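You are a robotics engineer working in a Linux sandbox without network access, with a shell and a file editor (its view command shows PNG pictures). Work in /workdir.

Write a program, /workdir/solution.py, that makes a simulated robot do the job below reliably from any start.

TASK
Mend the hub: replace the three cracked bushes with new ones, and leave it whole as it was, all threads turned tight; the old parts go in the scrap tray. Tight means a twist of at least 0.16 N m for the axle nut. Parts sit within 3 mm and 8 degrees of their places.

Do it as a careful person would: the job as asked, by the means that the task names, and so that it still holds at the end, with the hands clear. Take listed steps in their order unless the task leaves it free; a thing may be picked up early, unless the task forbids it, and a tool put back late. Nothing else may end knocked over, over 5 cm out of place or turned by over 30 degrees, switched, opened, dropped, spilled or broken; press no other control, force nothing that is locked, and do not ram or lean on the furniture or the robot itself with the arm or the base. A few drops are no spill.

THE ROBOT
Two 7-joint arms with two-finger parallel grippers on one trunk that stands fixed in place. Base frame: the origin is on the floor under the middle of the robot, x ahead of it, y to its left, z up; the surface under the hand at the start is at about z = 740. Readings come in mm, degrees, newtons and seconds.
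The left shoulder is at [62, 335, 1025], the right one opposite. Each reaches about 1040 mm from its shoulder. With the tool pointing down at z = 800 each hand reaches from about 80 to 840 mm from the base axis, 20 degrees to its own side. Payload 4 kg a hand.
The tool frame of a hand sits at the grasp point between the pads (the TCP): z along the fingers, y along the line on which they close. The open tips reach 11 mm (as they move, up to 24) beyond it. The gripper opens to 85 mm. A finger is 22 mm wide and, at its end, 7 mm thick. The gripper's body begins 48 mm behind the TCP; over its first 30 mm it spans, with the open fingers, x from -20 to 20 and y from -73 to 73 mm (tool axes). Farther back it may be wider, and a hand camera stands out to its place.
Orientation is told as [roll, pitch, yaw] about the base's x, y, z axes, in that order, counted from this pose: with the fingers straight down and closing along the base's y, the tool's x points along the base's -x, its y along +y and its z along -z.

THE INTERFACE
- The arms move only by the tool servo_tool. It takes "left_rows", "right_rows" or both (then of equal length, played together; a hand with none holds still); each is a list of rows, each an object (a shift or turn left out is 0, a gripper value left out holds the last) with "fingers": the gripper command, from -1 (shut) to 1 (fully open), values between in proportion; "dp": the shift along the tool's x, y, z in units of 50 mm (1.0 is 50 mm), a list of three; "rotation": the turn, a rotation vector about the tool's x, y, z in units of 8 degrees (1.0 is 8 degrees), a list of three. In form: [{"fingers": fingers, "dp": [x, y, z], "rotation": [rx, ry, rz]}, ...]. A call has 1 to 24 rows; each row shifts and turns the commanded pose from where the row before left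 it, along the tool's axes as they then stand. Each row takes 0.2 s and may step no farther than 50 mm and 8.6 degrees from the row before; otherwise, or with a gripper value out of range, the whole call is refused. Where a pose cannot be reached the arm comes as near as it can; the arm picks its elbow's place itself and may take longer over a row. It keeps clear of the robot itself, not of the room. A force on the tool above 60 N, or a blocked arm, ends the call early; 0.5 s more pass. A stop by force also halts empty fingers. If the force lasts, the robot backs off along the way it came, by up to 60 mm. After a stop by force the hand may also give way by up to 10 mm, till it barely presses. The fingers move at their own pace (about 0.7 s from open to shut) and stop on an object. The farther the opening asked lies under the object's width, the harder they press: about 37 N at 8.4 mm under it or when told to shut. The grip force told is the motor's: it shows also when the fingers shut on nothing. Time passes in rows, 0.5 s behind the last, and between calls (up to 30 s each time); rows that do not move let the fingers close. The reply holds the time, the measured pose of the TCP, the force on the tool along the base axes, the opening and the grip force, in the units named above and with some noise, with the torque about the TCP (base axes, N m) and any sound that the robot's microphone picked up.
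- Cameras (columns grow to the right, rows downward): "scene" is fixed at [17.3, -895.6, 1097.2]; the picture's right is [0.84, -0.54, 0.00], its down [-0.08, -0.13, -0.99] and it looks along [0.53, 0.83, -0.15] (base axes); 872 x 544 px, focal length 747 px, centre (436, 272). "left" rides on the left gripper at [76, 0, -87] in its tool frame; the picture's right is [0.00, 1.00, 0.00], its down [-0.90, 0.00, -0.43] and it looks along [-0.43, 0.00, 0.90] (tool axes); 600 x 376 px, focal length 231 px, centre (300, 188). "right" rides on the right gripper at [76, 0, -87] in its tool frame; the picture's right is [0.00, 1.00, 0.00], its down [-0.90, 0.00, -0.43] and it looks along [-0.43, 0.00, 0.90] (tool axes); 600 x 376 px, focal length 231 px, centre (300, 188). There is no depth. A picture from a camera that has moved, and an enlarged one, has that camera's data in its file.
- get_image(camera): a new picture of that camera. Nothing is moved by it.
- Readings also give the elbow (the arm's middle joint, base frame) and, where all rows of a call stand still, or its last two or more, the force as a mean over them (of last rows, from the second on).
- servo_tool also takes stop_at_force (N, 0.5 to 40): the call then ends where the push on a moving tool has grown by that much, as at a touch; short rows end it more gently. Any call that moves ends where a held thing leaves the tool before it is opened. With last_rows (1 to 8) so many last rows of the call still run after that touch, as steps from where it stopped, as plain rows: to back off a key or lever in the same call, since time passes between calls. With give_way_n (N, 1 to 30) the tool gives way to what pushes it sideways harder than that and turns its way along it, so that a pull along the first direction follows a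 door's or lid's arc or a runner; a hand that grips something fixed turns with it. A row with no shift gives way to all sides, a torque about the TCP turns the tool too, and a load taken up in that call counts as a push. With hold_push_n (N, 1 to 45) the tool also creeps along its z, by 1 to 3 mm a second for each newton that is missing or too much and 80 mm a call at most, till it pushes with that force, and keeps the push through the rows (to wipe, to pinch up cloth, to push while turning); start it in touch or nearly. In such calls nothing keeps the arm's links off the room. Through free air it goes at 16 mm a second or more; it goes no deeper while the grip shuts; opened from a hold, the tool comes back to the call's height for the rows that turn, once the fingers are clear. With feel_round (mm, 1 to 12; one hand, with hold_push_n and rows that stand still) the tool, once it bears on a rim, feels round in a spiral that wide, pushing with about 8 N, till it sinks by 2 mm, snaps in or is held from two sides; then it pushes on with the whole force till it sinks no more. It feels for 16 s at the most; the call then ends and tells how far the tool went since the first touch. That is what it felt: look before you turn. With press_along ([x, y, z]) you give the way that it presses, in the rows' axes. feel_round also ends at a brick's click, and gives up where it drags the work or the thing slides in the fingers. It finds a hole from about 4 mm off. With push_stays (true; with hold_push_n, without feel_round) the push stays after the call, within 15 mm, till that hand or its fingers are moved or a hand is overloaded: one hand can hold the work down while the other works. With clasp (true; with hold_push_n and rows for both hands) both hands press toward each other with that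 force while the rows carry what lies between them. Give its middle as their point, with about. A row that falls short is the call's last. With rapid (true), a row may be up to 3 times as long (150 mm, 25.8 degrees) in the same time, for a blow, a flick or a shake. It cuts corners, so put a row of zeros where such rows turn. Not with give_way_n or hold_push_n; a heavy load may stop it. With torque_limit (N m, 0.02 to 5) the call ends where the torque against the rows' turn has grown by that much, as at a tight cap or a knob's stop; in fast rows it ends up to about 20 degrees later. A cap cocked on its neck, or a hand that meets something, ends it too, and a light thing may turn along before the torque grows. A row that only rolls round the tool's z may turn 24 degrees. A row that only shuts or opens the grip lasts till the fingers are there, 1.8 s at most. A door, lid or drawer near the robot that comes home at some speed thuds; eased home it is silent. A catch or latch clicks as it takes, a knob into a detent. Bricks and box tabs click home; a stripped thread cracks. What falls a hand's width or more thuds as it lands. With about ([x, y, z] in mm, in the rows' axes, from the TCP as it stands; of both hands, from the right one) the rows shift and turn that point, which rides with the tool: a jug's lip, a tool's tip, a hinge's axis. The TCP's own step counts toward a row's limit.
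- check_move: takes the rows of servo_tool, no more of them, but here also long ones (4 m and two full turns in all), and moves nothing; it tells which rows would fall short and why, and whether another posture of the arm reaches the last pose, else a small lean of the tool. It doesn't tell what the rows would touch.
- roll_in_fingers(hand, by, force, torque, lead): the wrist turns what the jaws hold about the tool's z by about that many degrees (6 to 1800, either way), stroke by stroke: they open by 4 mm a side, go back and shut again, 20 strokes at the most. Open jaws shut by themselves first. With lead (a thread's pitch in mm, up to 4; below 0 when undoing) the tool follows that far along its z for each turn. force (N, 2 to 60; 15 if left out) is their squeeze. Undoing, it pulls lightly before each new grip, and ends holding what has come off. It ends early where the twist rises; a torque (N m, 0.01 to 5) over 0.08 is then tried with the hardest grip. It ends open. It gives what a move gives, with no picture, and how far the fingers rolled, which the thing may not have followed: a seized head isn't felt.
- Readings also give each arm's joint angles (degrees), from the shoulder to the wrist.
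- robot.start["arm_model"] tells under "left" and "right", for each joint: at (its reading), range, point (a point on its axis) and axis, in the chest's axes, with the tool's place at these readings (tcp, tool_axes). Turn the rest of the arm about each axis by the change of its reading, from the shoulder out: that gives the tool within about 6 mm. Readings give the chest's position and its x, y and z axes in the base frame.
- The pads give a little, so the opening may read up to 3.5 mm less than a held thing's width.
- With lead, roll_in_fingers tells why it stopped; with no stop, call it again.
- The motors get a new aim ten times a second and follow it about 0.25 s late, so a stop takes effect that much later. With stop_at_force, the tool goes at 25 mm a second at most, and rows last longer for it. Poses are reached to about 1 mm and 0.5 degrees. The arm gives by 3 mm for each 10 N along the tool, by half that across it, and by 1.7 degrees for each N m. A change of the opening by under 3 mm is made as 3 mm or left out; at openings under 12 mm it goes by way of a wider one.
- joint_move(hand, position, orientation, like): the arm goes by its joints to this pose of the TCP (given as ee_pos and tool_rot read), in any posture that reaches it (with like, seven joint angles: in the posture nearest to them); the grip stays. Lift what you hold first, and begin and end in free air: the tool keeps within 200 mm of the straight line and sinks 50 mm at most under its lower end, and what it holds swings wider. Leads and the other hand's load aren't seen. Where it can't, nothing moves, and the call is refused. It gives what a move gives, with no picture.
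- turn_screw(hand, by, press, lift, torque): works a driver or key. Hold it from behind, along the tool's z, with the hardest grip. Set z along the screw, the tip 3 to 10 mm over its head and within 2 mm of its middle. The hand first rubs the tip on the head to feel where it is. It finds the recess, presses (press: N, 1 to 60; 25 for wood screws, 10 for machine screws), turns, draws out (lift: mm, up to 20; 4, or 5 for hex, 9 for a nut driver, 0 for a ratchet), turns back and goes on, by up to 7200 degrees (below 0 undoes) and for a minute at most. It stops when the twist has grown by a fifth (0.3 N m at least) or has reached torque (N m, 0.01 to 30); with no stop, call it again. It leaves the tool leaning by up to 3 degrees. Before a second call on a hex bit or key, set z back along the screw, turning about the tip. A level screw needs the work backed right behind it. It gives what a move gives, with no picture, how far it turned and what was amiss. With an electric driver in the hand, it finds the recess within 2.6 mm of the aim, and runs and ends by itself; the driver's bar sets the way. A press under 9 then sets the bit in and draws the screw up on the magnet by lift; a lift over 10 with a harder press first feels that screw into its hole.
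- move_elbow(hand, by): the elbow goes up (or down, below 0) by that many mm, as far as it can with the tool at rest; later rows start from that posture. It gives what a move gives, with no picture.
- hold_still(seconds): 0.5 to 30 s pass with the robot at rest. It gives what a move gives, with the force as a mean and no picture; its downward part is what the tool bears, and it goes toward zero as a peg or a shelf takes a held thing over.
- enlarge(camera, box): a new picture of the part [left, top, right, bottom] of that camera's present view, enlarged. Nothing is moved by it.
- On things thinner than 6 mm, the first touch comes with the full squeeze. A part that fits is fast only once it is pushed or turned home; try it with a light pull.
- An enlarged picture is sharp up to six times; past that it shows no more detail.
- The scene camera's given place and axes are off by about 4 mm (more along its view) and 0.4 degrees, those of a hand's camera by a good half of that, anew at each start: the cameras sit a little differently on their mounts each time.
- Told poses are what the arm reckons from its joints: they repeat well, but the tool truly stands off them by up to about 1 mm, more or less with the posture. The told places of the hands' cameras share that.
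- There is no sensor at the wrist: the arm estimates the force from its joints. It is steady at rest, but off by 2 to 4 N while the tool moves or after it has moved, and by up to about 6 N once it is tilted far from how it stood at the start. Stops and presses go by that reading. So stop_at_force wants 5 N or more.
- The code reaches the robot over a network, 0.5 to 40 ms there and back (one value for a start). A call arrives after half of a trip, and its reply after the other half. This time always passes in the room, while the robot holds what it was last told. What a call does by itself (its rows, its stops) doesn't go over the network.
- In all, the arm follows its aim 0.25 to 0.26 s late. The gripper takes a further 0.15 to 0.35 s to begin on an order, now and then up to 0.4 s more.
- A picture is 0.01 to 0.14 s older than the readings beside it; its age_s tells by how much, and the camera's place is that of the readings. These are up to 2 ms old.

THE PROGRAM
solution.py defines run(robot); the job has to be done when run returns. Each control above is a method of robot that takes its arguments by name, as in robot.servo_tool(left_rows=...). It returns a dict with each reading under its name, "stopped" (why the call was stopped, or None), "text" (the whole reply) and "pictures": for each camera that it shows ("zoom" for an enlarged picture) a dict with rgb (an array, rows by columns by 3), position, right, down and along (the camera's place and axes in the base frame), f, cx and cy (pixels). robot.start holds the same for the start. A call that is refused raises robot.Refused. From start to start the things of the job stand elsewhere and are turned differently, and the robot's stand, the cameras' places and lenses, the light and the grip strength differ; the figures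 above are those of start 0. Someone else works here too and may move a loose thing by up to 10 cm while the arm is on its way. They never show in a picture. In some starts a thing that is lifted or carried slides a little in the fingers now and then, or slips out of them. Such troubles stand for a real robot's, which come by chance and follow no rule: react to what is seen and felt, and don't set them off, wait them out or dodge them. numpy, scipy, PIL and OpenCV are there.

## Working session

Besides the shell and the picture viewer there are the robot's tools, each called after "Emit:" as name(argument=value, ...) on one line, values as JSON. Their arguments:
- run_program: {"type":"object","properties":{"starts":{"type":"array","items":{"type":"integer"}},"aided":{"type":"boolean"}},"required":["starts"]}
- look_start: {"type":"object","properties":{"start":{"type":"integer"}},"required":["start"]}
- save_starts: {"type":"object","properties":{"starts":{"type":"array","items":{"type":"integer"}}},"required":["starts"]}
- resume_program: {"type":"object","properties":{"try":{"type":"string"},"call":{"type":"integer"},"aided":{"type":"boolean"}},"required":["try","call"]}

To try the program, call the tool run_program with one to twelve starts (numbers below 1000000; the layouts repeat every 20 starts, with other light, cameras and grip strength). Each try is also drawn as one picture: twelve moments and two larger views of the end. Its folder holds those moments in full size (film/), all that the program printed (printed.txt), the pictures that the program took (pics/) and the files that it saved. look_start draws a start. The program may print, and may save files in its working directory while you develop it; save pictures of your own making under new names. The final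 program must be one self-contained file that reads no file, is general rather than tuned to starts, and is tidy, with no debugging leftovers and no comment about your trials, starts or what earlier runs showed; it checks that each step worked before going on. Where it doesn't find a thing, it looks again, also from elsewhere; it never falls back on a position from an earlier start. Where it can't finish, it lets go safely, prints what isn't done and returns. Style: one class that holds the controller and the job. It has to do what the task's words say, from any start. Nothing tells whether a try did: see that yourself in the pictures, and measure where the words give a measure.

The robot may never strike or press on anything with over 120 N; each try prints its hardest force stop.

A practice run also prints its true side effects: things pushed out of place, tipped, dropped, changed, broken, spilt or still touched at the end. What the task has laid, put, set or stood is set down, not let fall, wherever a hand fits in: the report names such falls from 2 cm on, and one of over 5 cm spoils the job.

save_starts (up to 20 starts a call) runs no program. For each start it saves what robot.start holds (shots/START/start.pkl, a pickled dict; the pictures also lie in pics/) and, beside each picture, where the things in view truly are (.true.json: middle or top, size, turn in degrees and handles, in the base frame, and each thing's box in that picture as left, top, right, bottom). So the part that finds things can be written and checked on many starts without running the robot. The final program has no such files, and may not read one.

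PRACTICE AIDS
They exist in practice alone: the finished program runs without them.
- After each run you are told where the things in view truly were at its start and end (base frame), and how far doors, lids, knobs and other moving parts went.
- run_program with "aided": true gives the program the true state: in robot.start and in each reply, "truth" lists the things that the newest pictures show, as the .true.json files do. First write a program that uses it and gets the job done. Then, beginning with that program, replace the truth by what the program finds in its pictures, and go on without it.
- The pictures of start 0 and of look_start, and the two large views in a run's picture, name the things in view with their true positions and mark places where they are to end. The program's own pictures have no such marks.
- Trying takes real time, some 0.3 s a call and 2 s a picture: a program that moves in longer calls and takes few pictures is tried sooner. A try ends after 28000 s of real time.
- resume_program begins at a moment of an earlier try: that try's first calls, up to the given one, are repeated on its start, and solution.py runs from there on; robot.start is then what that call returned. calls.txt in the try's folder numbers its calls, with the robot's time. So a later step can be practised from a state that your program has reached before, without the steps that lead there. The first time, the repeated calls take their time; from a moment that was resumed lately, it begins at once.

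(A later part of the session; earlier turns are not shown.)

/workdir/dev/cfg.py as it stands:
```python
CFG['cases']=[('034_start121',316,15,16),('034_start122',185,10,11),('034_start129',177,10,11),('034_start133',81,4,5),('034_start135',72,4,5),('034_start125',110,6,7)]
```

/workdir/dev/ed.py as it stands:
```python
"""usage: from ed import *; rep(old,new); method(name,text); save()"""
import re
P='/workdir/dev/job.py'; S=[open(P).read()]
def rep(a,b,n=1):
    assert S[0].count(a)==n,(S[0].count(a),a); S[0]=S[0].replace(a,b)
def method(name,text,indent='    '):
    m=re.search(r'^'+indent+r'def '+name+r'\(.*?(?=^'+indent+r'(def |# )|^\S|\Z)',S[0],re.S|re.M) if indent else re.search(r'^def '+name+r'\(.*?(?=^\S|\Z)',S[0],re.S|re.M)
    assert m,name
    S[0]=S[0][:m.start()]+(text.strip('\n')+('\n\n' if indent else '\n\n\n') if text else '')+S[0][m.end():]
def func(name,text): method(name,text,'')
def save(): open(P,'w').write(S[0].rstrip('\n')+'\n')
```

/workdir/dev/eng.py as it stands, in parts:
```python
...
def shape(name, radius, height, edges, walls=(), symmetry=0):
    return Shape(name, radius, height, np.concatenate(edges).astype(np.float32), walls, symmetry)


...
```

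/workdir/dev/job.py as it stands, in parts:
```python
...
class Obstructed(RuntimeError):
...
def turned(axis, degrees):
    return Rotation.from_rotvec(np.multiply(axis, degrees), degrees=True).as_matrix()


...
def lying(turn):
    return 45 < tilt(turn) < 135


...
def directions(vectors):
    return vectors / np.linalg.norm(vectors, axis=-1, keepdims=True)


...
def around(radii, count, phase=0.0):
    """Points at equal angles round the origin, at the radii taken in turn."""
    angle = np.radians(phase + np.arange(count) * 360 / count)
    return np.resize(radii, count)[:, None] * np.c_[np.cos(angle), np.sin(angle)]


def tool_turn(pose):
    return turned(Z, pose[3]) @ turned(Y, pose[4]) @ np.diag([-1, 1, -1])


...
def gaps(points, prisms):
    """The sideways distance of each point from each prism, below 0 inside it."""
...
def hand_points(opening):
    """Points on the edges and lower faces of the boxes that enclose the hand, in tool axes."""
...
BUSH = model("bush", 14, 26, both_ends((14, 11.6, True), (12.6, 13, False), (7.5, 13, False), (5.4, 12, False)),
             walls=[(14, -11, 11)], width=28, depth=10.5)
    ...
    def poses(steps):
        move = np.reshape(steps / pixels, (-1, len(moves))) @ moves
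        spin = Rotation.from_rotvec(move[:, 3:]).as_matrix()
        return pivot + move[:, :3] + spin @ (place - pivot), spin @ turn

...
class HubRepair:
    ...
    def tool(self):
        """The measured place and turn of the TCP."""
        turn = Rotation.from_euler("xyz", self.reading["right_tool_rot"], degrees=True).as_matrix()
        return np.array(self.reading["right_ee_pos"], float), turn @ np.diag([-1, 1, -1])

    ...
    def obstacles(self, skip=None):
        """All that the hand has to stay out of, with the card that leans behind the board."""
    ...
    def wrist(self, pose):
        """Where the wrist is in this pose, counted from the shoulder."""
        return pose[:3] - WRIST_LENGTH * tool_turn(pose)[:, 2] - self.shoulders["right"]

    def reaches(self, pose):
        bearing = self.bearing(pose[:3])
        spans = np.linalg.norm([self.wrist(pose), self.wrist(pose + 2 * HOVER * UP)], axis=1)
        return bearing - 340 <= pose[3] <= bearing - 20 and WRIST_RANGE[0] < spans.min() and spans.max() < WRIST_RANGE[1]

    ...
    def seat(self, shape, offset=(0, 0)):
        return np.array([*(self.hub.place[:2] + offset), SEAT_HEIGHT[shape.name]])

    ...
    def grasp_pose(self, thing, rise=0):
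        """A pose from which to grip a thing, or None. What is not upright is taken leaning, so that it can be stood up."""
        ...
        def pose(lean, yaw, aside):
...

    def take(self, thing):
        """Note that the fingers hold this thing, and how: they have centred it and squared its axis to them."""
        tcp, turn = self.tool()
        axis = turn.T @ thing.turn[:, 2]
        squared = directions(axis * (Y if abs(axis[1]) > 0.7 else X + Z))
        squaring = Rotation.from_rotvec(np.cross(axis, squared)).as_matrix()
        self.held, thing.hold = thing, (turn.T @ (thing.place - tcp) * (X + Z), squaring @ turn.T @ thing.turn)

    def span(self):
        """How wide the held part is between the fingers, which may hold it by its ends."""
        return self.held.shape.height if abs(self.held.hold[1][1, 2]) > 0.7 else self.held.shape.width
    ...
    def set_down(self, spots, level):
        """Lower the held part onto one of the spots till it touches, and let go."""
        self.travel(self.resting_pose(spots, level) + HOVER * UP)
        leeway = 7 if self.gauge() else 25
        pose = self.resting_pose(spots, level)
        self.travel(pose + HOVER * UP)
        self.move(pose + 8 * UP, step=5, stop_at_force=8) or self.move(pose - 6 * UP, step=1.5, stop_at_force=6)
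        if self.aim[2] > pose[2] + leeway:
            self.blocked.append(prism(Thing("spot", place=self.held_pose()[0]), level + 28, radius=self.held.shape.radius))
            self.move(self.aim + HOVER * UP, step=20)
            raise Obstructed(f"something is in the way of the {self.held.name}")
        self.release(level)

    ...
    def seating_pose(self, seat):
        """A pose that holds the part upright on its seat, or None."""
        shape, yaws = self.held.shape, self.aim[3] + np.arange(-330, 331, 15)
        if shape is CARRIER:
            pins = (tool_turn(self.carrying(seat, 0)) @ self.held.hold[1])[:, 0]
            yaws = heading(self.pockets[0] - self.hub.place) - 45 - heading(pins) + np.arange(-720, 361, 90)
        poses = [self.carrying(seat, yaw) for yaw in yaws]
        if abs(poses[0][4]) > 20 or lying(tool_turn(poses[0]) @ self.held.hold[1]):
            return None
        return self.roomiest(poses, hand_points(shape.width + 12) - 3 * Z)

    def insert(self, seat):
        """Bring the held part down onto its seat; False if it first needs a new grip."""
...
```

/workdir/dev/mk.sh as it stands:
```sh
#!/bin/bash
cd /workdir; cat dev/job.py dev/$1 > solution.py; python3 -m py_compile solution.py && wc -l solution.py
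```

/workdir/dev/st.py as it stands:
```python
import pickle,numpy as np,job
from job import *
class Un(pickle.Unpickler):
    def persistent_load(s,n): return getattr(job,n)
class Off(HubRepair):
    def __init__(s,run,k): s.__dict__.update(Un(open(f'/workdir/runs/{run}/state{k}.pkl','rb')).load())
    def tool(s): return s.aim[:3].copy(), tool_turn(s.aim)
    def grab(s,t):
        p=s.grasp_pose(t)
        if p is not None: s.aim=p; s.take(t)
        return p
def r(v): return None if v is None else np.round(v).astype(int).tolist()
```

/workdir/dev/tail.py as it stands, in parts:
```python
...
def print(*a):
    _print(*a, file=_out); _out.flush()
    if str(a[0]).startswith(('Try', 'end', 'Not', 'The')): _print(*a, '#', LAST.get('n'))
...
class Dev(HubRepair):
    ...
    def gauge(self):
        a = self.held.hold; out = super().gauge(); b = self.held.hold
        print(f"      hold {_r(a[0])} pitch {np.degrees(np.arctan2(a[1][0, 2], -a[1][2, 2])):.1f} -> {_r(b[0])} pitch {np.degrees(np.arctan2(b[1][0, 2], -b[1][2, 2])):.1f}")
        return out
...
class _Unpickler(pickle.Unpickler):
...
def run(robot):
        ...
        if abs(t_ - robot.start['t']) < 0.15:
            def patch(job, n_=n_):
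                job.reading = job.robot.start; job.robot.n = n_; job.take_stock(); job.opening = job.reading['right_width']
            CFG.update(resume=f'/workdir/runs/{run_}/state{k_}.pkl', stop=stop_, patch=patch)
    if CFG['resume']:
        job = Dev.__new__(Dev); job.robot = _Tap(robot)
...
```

View /workdir/v/a.png

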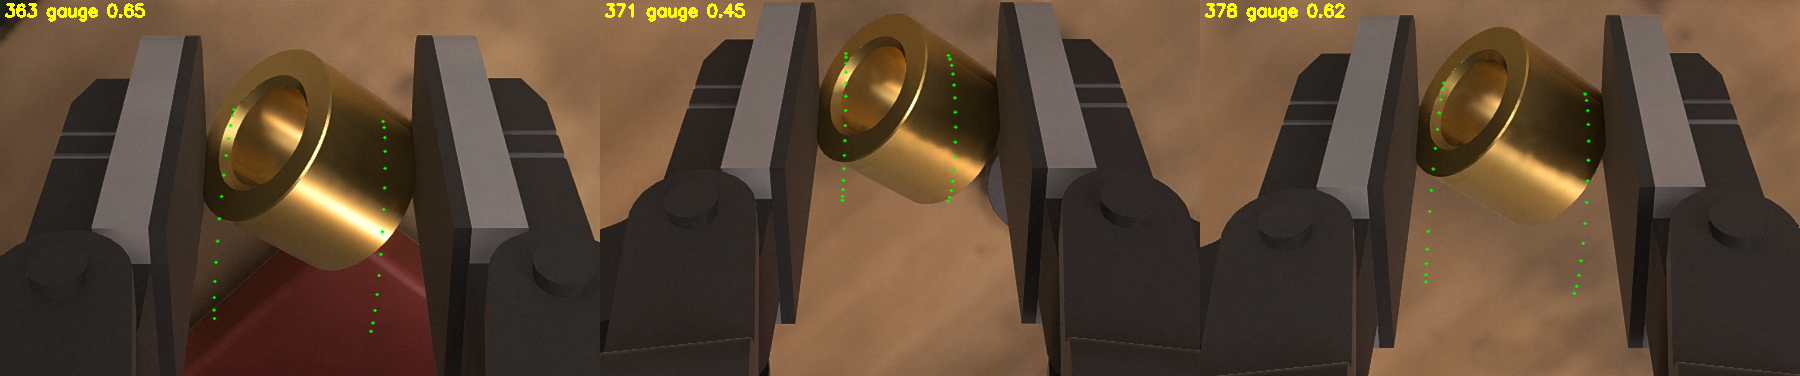

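```bash
cd /workdir/runs; grep  "hold\|touch" 044_start121/dev.txt | cut -c1-200 | head -14; awk -v a=359 -v b=370 '$1 ~ /^[0-9]+$/ {p=($1>=a && $1<=b)} p' 044_start121/trace.txt | cut -c1-200; python3 - <<'E'
import sys; sys.path.insert(0,'/workdir/dev')
from st import *
j=Off('034_start125',6); j.pockets=[j.seat(BUSH,at) for at in around(41,4,45)]
j.carrier.place=np.array([526,-143.7,809.2]); j.carrier.turn=turned(Z,-57)@turned(Y,49)
for rise in (0,30,70): print(rise,r(j.grasp_pose(j.carrier,rise)))
for yaw in (-57,-237):
  for lean in (-30,-20,0,30,49):
    turn=tool_turn((0,0,0,yaw,lean)); pose=np.array([*(j.carrier.place+15*j.carrier.turn[:,2]+turn@(0,0,4.5-22)),yaw,lean])
    pts=pose[:3]+hand_points(56)@turn.T; o=j.obstacles(j.carrier)
    g=np.where(pts[:,2:]<o[:,6],gaps(pts,o),99)
    print(yaw,lean,round(np.degrees(np.arccos(-turn[:,2]@j.carrier.turn[:,2]))),j.reaches(pose),round(np.linalg.norm(j.wrist(pose))),g.min().round(1),g.min(0).argmin())
E
```

```text
      hold [-6.6, 0.0, 19.7] pitch -107.5 -> [-1.3, -0.1, 2.5] pitch -58.2
    touch#367 in set_down dz 15.1 F [-0.1, -0.9, 3.2]
      hold [-1.3, -0.1, 2.5] pitch -58.2 -> [-1.5, -0.2, 6.4] pitch -101.1
    touch#374 in set_down dz 14.5 F [-0.3, -1.3, 2.5]
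      hold [-1.5, -0.2, 6.4] pitch -101.1 -> [2.6, 0.1, -2.8] pitch -71.0
    touch#381 in set_down dz 14.5 F [-0.6, 0.3, 1.5]
      hold [2.6, 0.1, -2.8] pitch -71.0 -> [-0.2, -1.5, 1.4] pitch -74.2
    touch#388 in set_down dz 13.8 F [-0.9, -1.3, 0.1]
      hold [-0.2, -1.5, 1.4] pitch -74.2 -> [3.0, -0.6, -3.6] pitch -84.0
    touch#397 in set_down dz 13.1 F [-1.0, 0.4, 1.9]
      hold [3.0, -0.6, -3.6] pitch -84.0 -> [3.3, -0.4, -4.8] pitch -73.9
    touch#404 in set_down dz 13.4 F [0.2, -0.6, 2.7]
359 servo_tool 2 [] t 522.6 p [522.8, -213.4, 829.6] r [0.0, -20.2, 132.0] F [-0.8, -0.4, 0.8] w 26.6 J [-7, 46, -18, 85, -4, 62, -53]  
      pick_up goal [522.5, -214.0, 829.2, -228.1, -20.0] err [0.3, 0.6, 0.4] [0.1, 0.1, 0.1]
360 servo_tool 2 [] t 523.5 p [522.7, -214.3, 887.1] r [0.0, -20.2, 131.9] F [-0.5, 1.2, 0.1] w 26.6 J [-8, 42, -20, 82, -4, 69, -55]  
      travel goal [522.5, -214.0, 886.8, -228.1, -20.0] err [0.2, -0.3, 0.3] [0.1, 0.1, -0.0]
361 servo_tool 4 [] t 524.9 p [561.4, -248.4, 827.2] r [-0.1, 0.0, 131.9] F [-1.6, -1.6, 1.3] w 26.6 J [3, 41, -10, 91, 9, 49, -64]  
      settle goal [561.3, -248.0, 826.9, -228.1, 0.0] err [0.1, -0.4, 0.3] [0.1, -0.1, -0.0]
362 servo_tool 2 [('stop_at_force', 10)] t 525.8 p [561.5, -248.4, 817.7] r [0.0, 0.0, 131.9] F [-0.4, -0.4, 1.7] w 26.6 J [3, 42, -10, 91, 9, 48, -64]  
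      travel goal [561.3, -248.0, 818.0, -228.1, 0.0] err [0.2, -0.4, -0.3] [0.0, 0.0, -0.0]
364 servo_tool 7 [] t 528.0 p [556.2, -244.1, 818.8] r [-0.1, -0.1, 87.0] F [1.3, -2.0, 1.1] w 26.6 J [11, 41, 2, 93, -2, 47, -101]  
      settle goal [556.7, -244.4, 819.7, -273.1, 0.0] err [-0.5, 0.3, -0.9] [0.1, -0.1, 0.1]
365 servo_tool 2 [('stop_at_force', 10)] t 529.0 p [556.7, -244.8, 810.9] r [0.0, -0.1, 87.1] F [0.5, -0.9, 2.1] w 26.6 J [11, 42, 2, 93, -2, 46, -101]  
      travel goal [556.7, -244.4, 811.0, -273.1, 0.0] err [-0.0, -0.4, -0.1] [0.1, -0.0, 0.2]
366 servo_tool 6 [('stop_at_force', 8)] t 530.7 p [557.4, -244.2, 785.1] r [-0.1, -0.1, 87.2] F [-0.4, -0.2, 3.5] w 26.6 J [11, 44, 2, 94, -2, 42, -101]  
      set_down goal [556.7, -244.4, 784.0, -273.1, 0.0] err [0.7, 0.2, 1.1] [0.1, -0.1, 0.3]
367 servo_tool 10 [('stop_at_force', 6)] t 532.0 p [557.3, -244.2, 785.1] r [-0.1, -0.1, 87.2] F [-0.1, -0.9, 3.2] w 26.6 J [11, 44, 2, 94, -2, 42, -101] stopped in row 4 (right hand): the force on th
      set_down goal [556.7, -244.4, 770.0, -273.1, 0.0] err [0.6, 0.2, 15.1] [0.1, -0.1, 0.3]
368 servo_tool 2 [] t 532.9 p [557.0, -244.1, 819.9] r [-0.1, -0.1, 87.2] F [-0.9, 0.4, -0.9] w 26.6 J [11, 41, 2, 92, -2, 47, -101]  
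      set_down goal [556.7, -244.4, 820.1, -273.1, 0.0] err [0.3, 0.3, -0.2] [0.1, -0.1, 0.3]
369 servo_tool 12 [] t 535.9 p [498.1, -4.5, 819.1] r [0.2, -0.1, 131.7] F [0.5, -1.6, 1.4] w 26.6 J [32, 46, -8, 82, 7, 53, -90]  
      settle goal [496.2, -4.5, 819.7, -227.8, 0.0] err [1.9, -0.0, -0.6] [-0.1, 0.2, -0.5]
370 servo_tool 2 [('stop_at_force', 10)] t 536.8 p [496.3, -4.2, 811.5] r [0.1, -0.2, 132.2] F [0.1, -0.5, 2.3] w 26.6 J [32, 46, -8, 83, 7, 51, -90]  
      travel goal [496.2, -4.5, 811.0, -227.8, 0.0] err [0.1, 0.3, 0.5] [0.1, 0.2, 0.0]
0 [537, -161, 834, -237, -30]
30 [537, -161, 864, -237, -30]
70 [537, -161, 904, -237, -30]
-57 -30 79 True 501 3.9 4
-57 -20 69 True 502 6.0 4
-57 0 49 True 518 7.6 4
-57 30 19 True 568 25.2 2
-57 49 0 True 607 27.0 2
-237 -30 19 True 568 25.2 2
-237 -20 29 True 549 24.8 2
-237 0 49 True 518 24.9 2
-237 30 79 True 501 3.9 4
-237 49 98 True 511 1.7 4
```

```bash
cd /workdir/dev; python3 - <<'E'
from ed import *
method('take','''
    def take(self, thing):
        """Note that the fingers hold this thing, and how: they have centred it and, unless it is wedged, squared it."""
        tcp, turn = self.tool()
        axis = turn.T @ thing.turn[:, 2]
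        wedged = self.reading["right_width"] > thing.shape.width + 3
        squared = axis if wedged else directions(axis * (Y if abs(axis[1]) > 0.7 else X + Z))
        squaring = Rotation.from_rotvec(np.cross(axis, squared)).as_matrix()
        self.held, thing.hold = thing, (turn.T @ (thing.place - tcp) * (X + Z), squaring @ turn.T @ thing.turn)
''')
rep("leeway = 7 if self.gauge() else 25","leeway = 7 if self.gauge() and not self.blocked else 25")
rep("if abs(poses[0][4]) > 20 or lying(tool_turn(poses[0]) @ self.held.hold[1]):","if abs(poses[0][4]) > 20 or abs(self.held.hold[1][1, 2]) > 0.25:")
save()
s=open('tail.py').read()
s=s.replace("job.opening = job.reading['right_width']\n","job.opening = job.reading['right_width']\n                if k_0 == 6: job.pockets = [job.seat(BUSH, at) for at in around(41, 4, 45)]\n").replace("def patch(job, n_=n_):","def patch(job, n_=n_, k_0=k_):")
open('tail.py','w').write(s)
E
./mk.sh tail.py
```

```text
1265 solution.py
```

Emit:
resume_program(try="034_start125", call=110, aided=true)

```text
start 125: the program ran to its end; ended at 267 s after 39 calls; force stops 0; side effects: none; picture: runs/045_start125/film.png
truly, at the start (base frame, mm): damper bush middle [503.0, 188.0, 765.0], turned 94.0 degrees; damper bush middle [497.0, 267.0, 754.0], turned 5.0 degrees; damper bush middle [584.0, 263.0, 754.0], turned 1.0 degrees; sprocket carrier middle [503.0, -45.0, 844.0], turned -90.0 degrees; axle collar middle [503.0, -45.0, 876.0], turned -90.0 degrees; thick washer middle [503.0, -45.0, 886.0], turned -90.0 degrees; axle nut middle [503.0, -45.0, 894.0], turned -90.0 degrees; scrap top [383.0, 150.0, 756.0], turned -90.0 degrees; rear hub middle [503.0, -45.0, 828.0], turned -90.0 degrees; scrap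 tray middle [383.0, 150.0, 767.0], turned -90.0 degrees
truly, at the end (base frame, mm): damper bush middle [503.0, 188.0, 765.0], turned 94.0 degrees; damper bush middle [497.0, 267.0, 754.0], turned 5.0 degrees; damper bush middle [584.0, 263.0, 754.0], turned 1.0 degrees; damper bush middle [475.0, -74.0, 825.0], turned -90.0 degrees; sprocket carrier middle [540.0, -239.0, 776.0], turned -95.0 degrees; axle collar middle [423.0, -249.0, 760.0], turned -105.0 degrees; thick washer middle [415.0, -185.0, 754.0], turned -90.0 degrees; axle nut middle [376.0, -140.0, 758.0], turned 148.0 degrees; cracked bush middle [533.0, -74.0, 825.0], turned -90.0 degrees; cracked bush middle [533.0, -16.0, 825.0], turned -90.0 degrees; cracked bush middle [475.0, -16.0, 825.0], turned -90.0 degrees; scrap top [383.0, 150.0, 756.0], turned -90.0 degrees; rear hub middle [504.0, -45.0, 828.0], turned -90.0 degrees; rear hub board middle [478.0, -45.0, 750.0], turned -90.0 degrees; rear hub leaflet middle [770.0, 42.0, 873.0], turned -95.0 degrees; scrap tray middle [383.0, 150.0, 767.0], turned -90.0 degrees
end call 149 t 266.5 real 60 # 149
```

Emit:
resume_program(try="034_start121", call=316, aided=true)

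```text
start 121: the program ran to its end; ended at 593 s after 93 calls; force stops 0; side effects: none; picture: runs/046_start121/film.png
truly, at the start (base frame, mm): damper bush middle [473.0, 73.0, 765.0], turned 53.0 degrees; damper bush middle [445.0, 131.0, 765.0], turned 138.0 degrees; damper bush middle [342.0, -101.0, 765.0], turned 66.0 degrees; sprocket carrier middle [453.0, -145.0, 844.0], turned -90.0 degrees; axle collar middle [453.0, -145.0, 876.0], turned -90.0 degrees; thick washer middle [453.0, -145.0, 886.0], turned -90.0 degrees; axle nut middle [453.0, -145.0, 894.0], turned -90.0 degrees; scrap top [333.0, 50.0, 756.0], turned -90.0 degrees; scrap tray middle [333.0, 50.0, 767.0], turned -90.0 degrees; rear hub middle [453.0, -145.0, 828.0], turned -90.0 degrees; rear hub board middle [428.0, -145.0, 750.0], turned -90.0 degrees; rear hub leaflet middle [710.0, -108.0, 873.0], turned -91.0 degrees; blue work shirt middle [732.0, 316.0, 788.0], its own corners (two of the hem, then the upper outer ends) [[726.0, 410.0, 748.0], [751.0, 305.0, 746.0], [603.0, 398.0, 756.0], [794.0, 384.0, 745.0]], the middle of its top edge [697.0, 205.0, 748.0], 12% lying open; orange washing basket middle [710.0, 308.0, 782.0], turned -91.0 degrees
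truly, at the end (base frame, mm): sprocket carrier middle [453.0, -145.0, 844.0], turned -90.0 degrees; axle collar middle [452.0, -146.0, 876.0], turned -5.0 degrees; thick washer middle [440.0, 12.0, 754.0], turned -90.0 degrees; axle nut middle [318.0, -63.0, 758.0], turned 125.0 degrees; cracked bush middle [333.0, 13.0, 769.0], turned -120.0 degrees; rear hub middle [453.0, -145.0, 828.0], turned -90.0 degrees; rear hub board middle [428.0, -145.0, 750.0], turned -90.0 degrees; rear hub leaflet middle [710.0, -108.0, 873.0], turned -91.0 degrees; scrap tray middle [333.0, 50.0, 767.0], turned -90.0 degrees
end call 409 t 593.5 real 102 # 409
```

```bash
cd /workdir/runs; for r in 045_start125 046_start121; do grep -v "spot#\|sightings\|fit#" $r/dev.txt | cut -c1-200 | head -24; done
```

```text
== 6 take the carrier off call 110 t 206.5 real 0
      measure#112 hover_over carrier [504.0, -44.0, 844.0] NONE | err [-22.0, 102.0, 35.0] ttilt 49
      measure#131 hover_over carrier [526.7, -144.6, 809.9] tilt 49 even 0.84 | err [0.7, 1.4, 0.9] ttilt 49
      hold [-4.9, -0.0, 31.4] pitch 19.3 -> [0.8, -1.5, 33.9] pitch 2.9
    touch#145 in set_down dz 4.8 F [-0.5, -2.1, -4.6]
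      measure#149 hover_over carrier [541.6, -237.8, 776.0] tilt 0 even 0.84 | err [1.6, 1.2, 0.0] ttilt 0
end call 149 t 266.5 real 60
== 15 put the collar back call 316 t 486.1 real 0
      measure#319 hover_over collar [557.0, -242.6, 760.0] NONE | err [44.0, -37.6, -17.0] ttilt 90
      measure#354 hover_over collar [513.0, -206.2, 778.7] tilt 92 even 0.73 | err [0.0, -1.2, 1.7] ttilt 90
      hold [-7.2, 0.0, 20.3] pitch 72.2 -> [-8.2, 0.6, 22.9] pitch 63.0
    touch#368 in set_down dz 5.4 F [-1.5, -1.0, 2.9]
      measure#374 hover_over collar [562.0, -244.4, 763.0] tilt 90 even 0.79 | err [-1.0, -0.4, 0.0] ttilt 90
      hold [-0.4, 0.0, 19.3] pitch -90.0 -> [-1.4, -1.1, 19.8] pitch -89.2
    touch#386 in set_down dz 5.5 F [-0.2, -0.3, 0.9]
      measure#393 hover_over collar [555.2, -249.7, 760.0] tilt 0 even 0.91 | err [-0.8, 0.3, 0.0] ttilt 0
      hold [0.4, -0.0, 20.1] pitch 0.0 -> [-0.1, 1.0, 21.3] pitch 0.0
    touch#405 in insert dz 2.9 F [0.1, -0.1, 2.1]
      measure#409 hover_over collar [451.3, -144.9, 874.9] tilt 0 even 0.62 | err [-0.7, 1.1, -1.1] ttilt 0
end call 409 t 593.5 real 102
```

```bash
cd /workdir/dev; cp job.py job_0540.py; echo "CFG.update(chance=0.25, carrier=0.45)" > cfg.py; cat job.py tail.py inject.py > ../solution.py; python3 -m py_compile ../solution.py
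```

```text
(no output)
```

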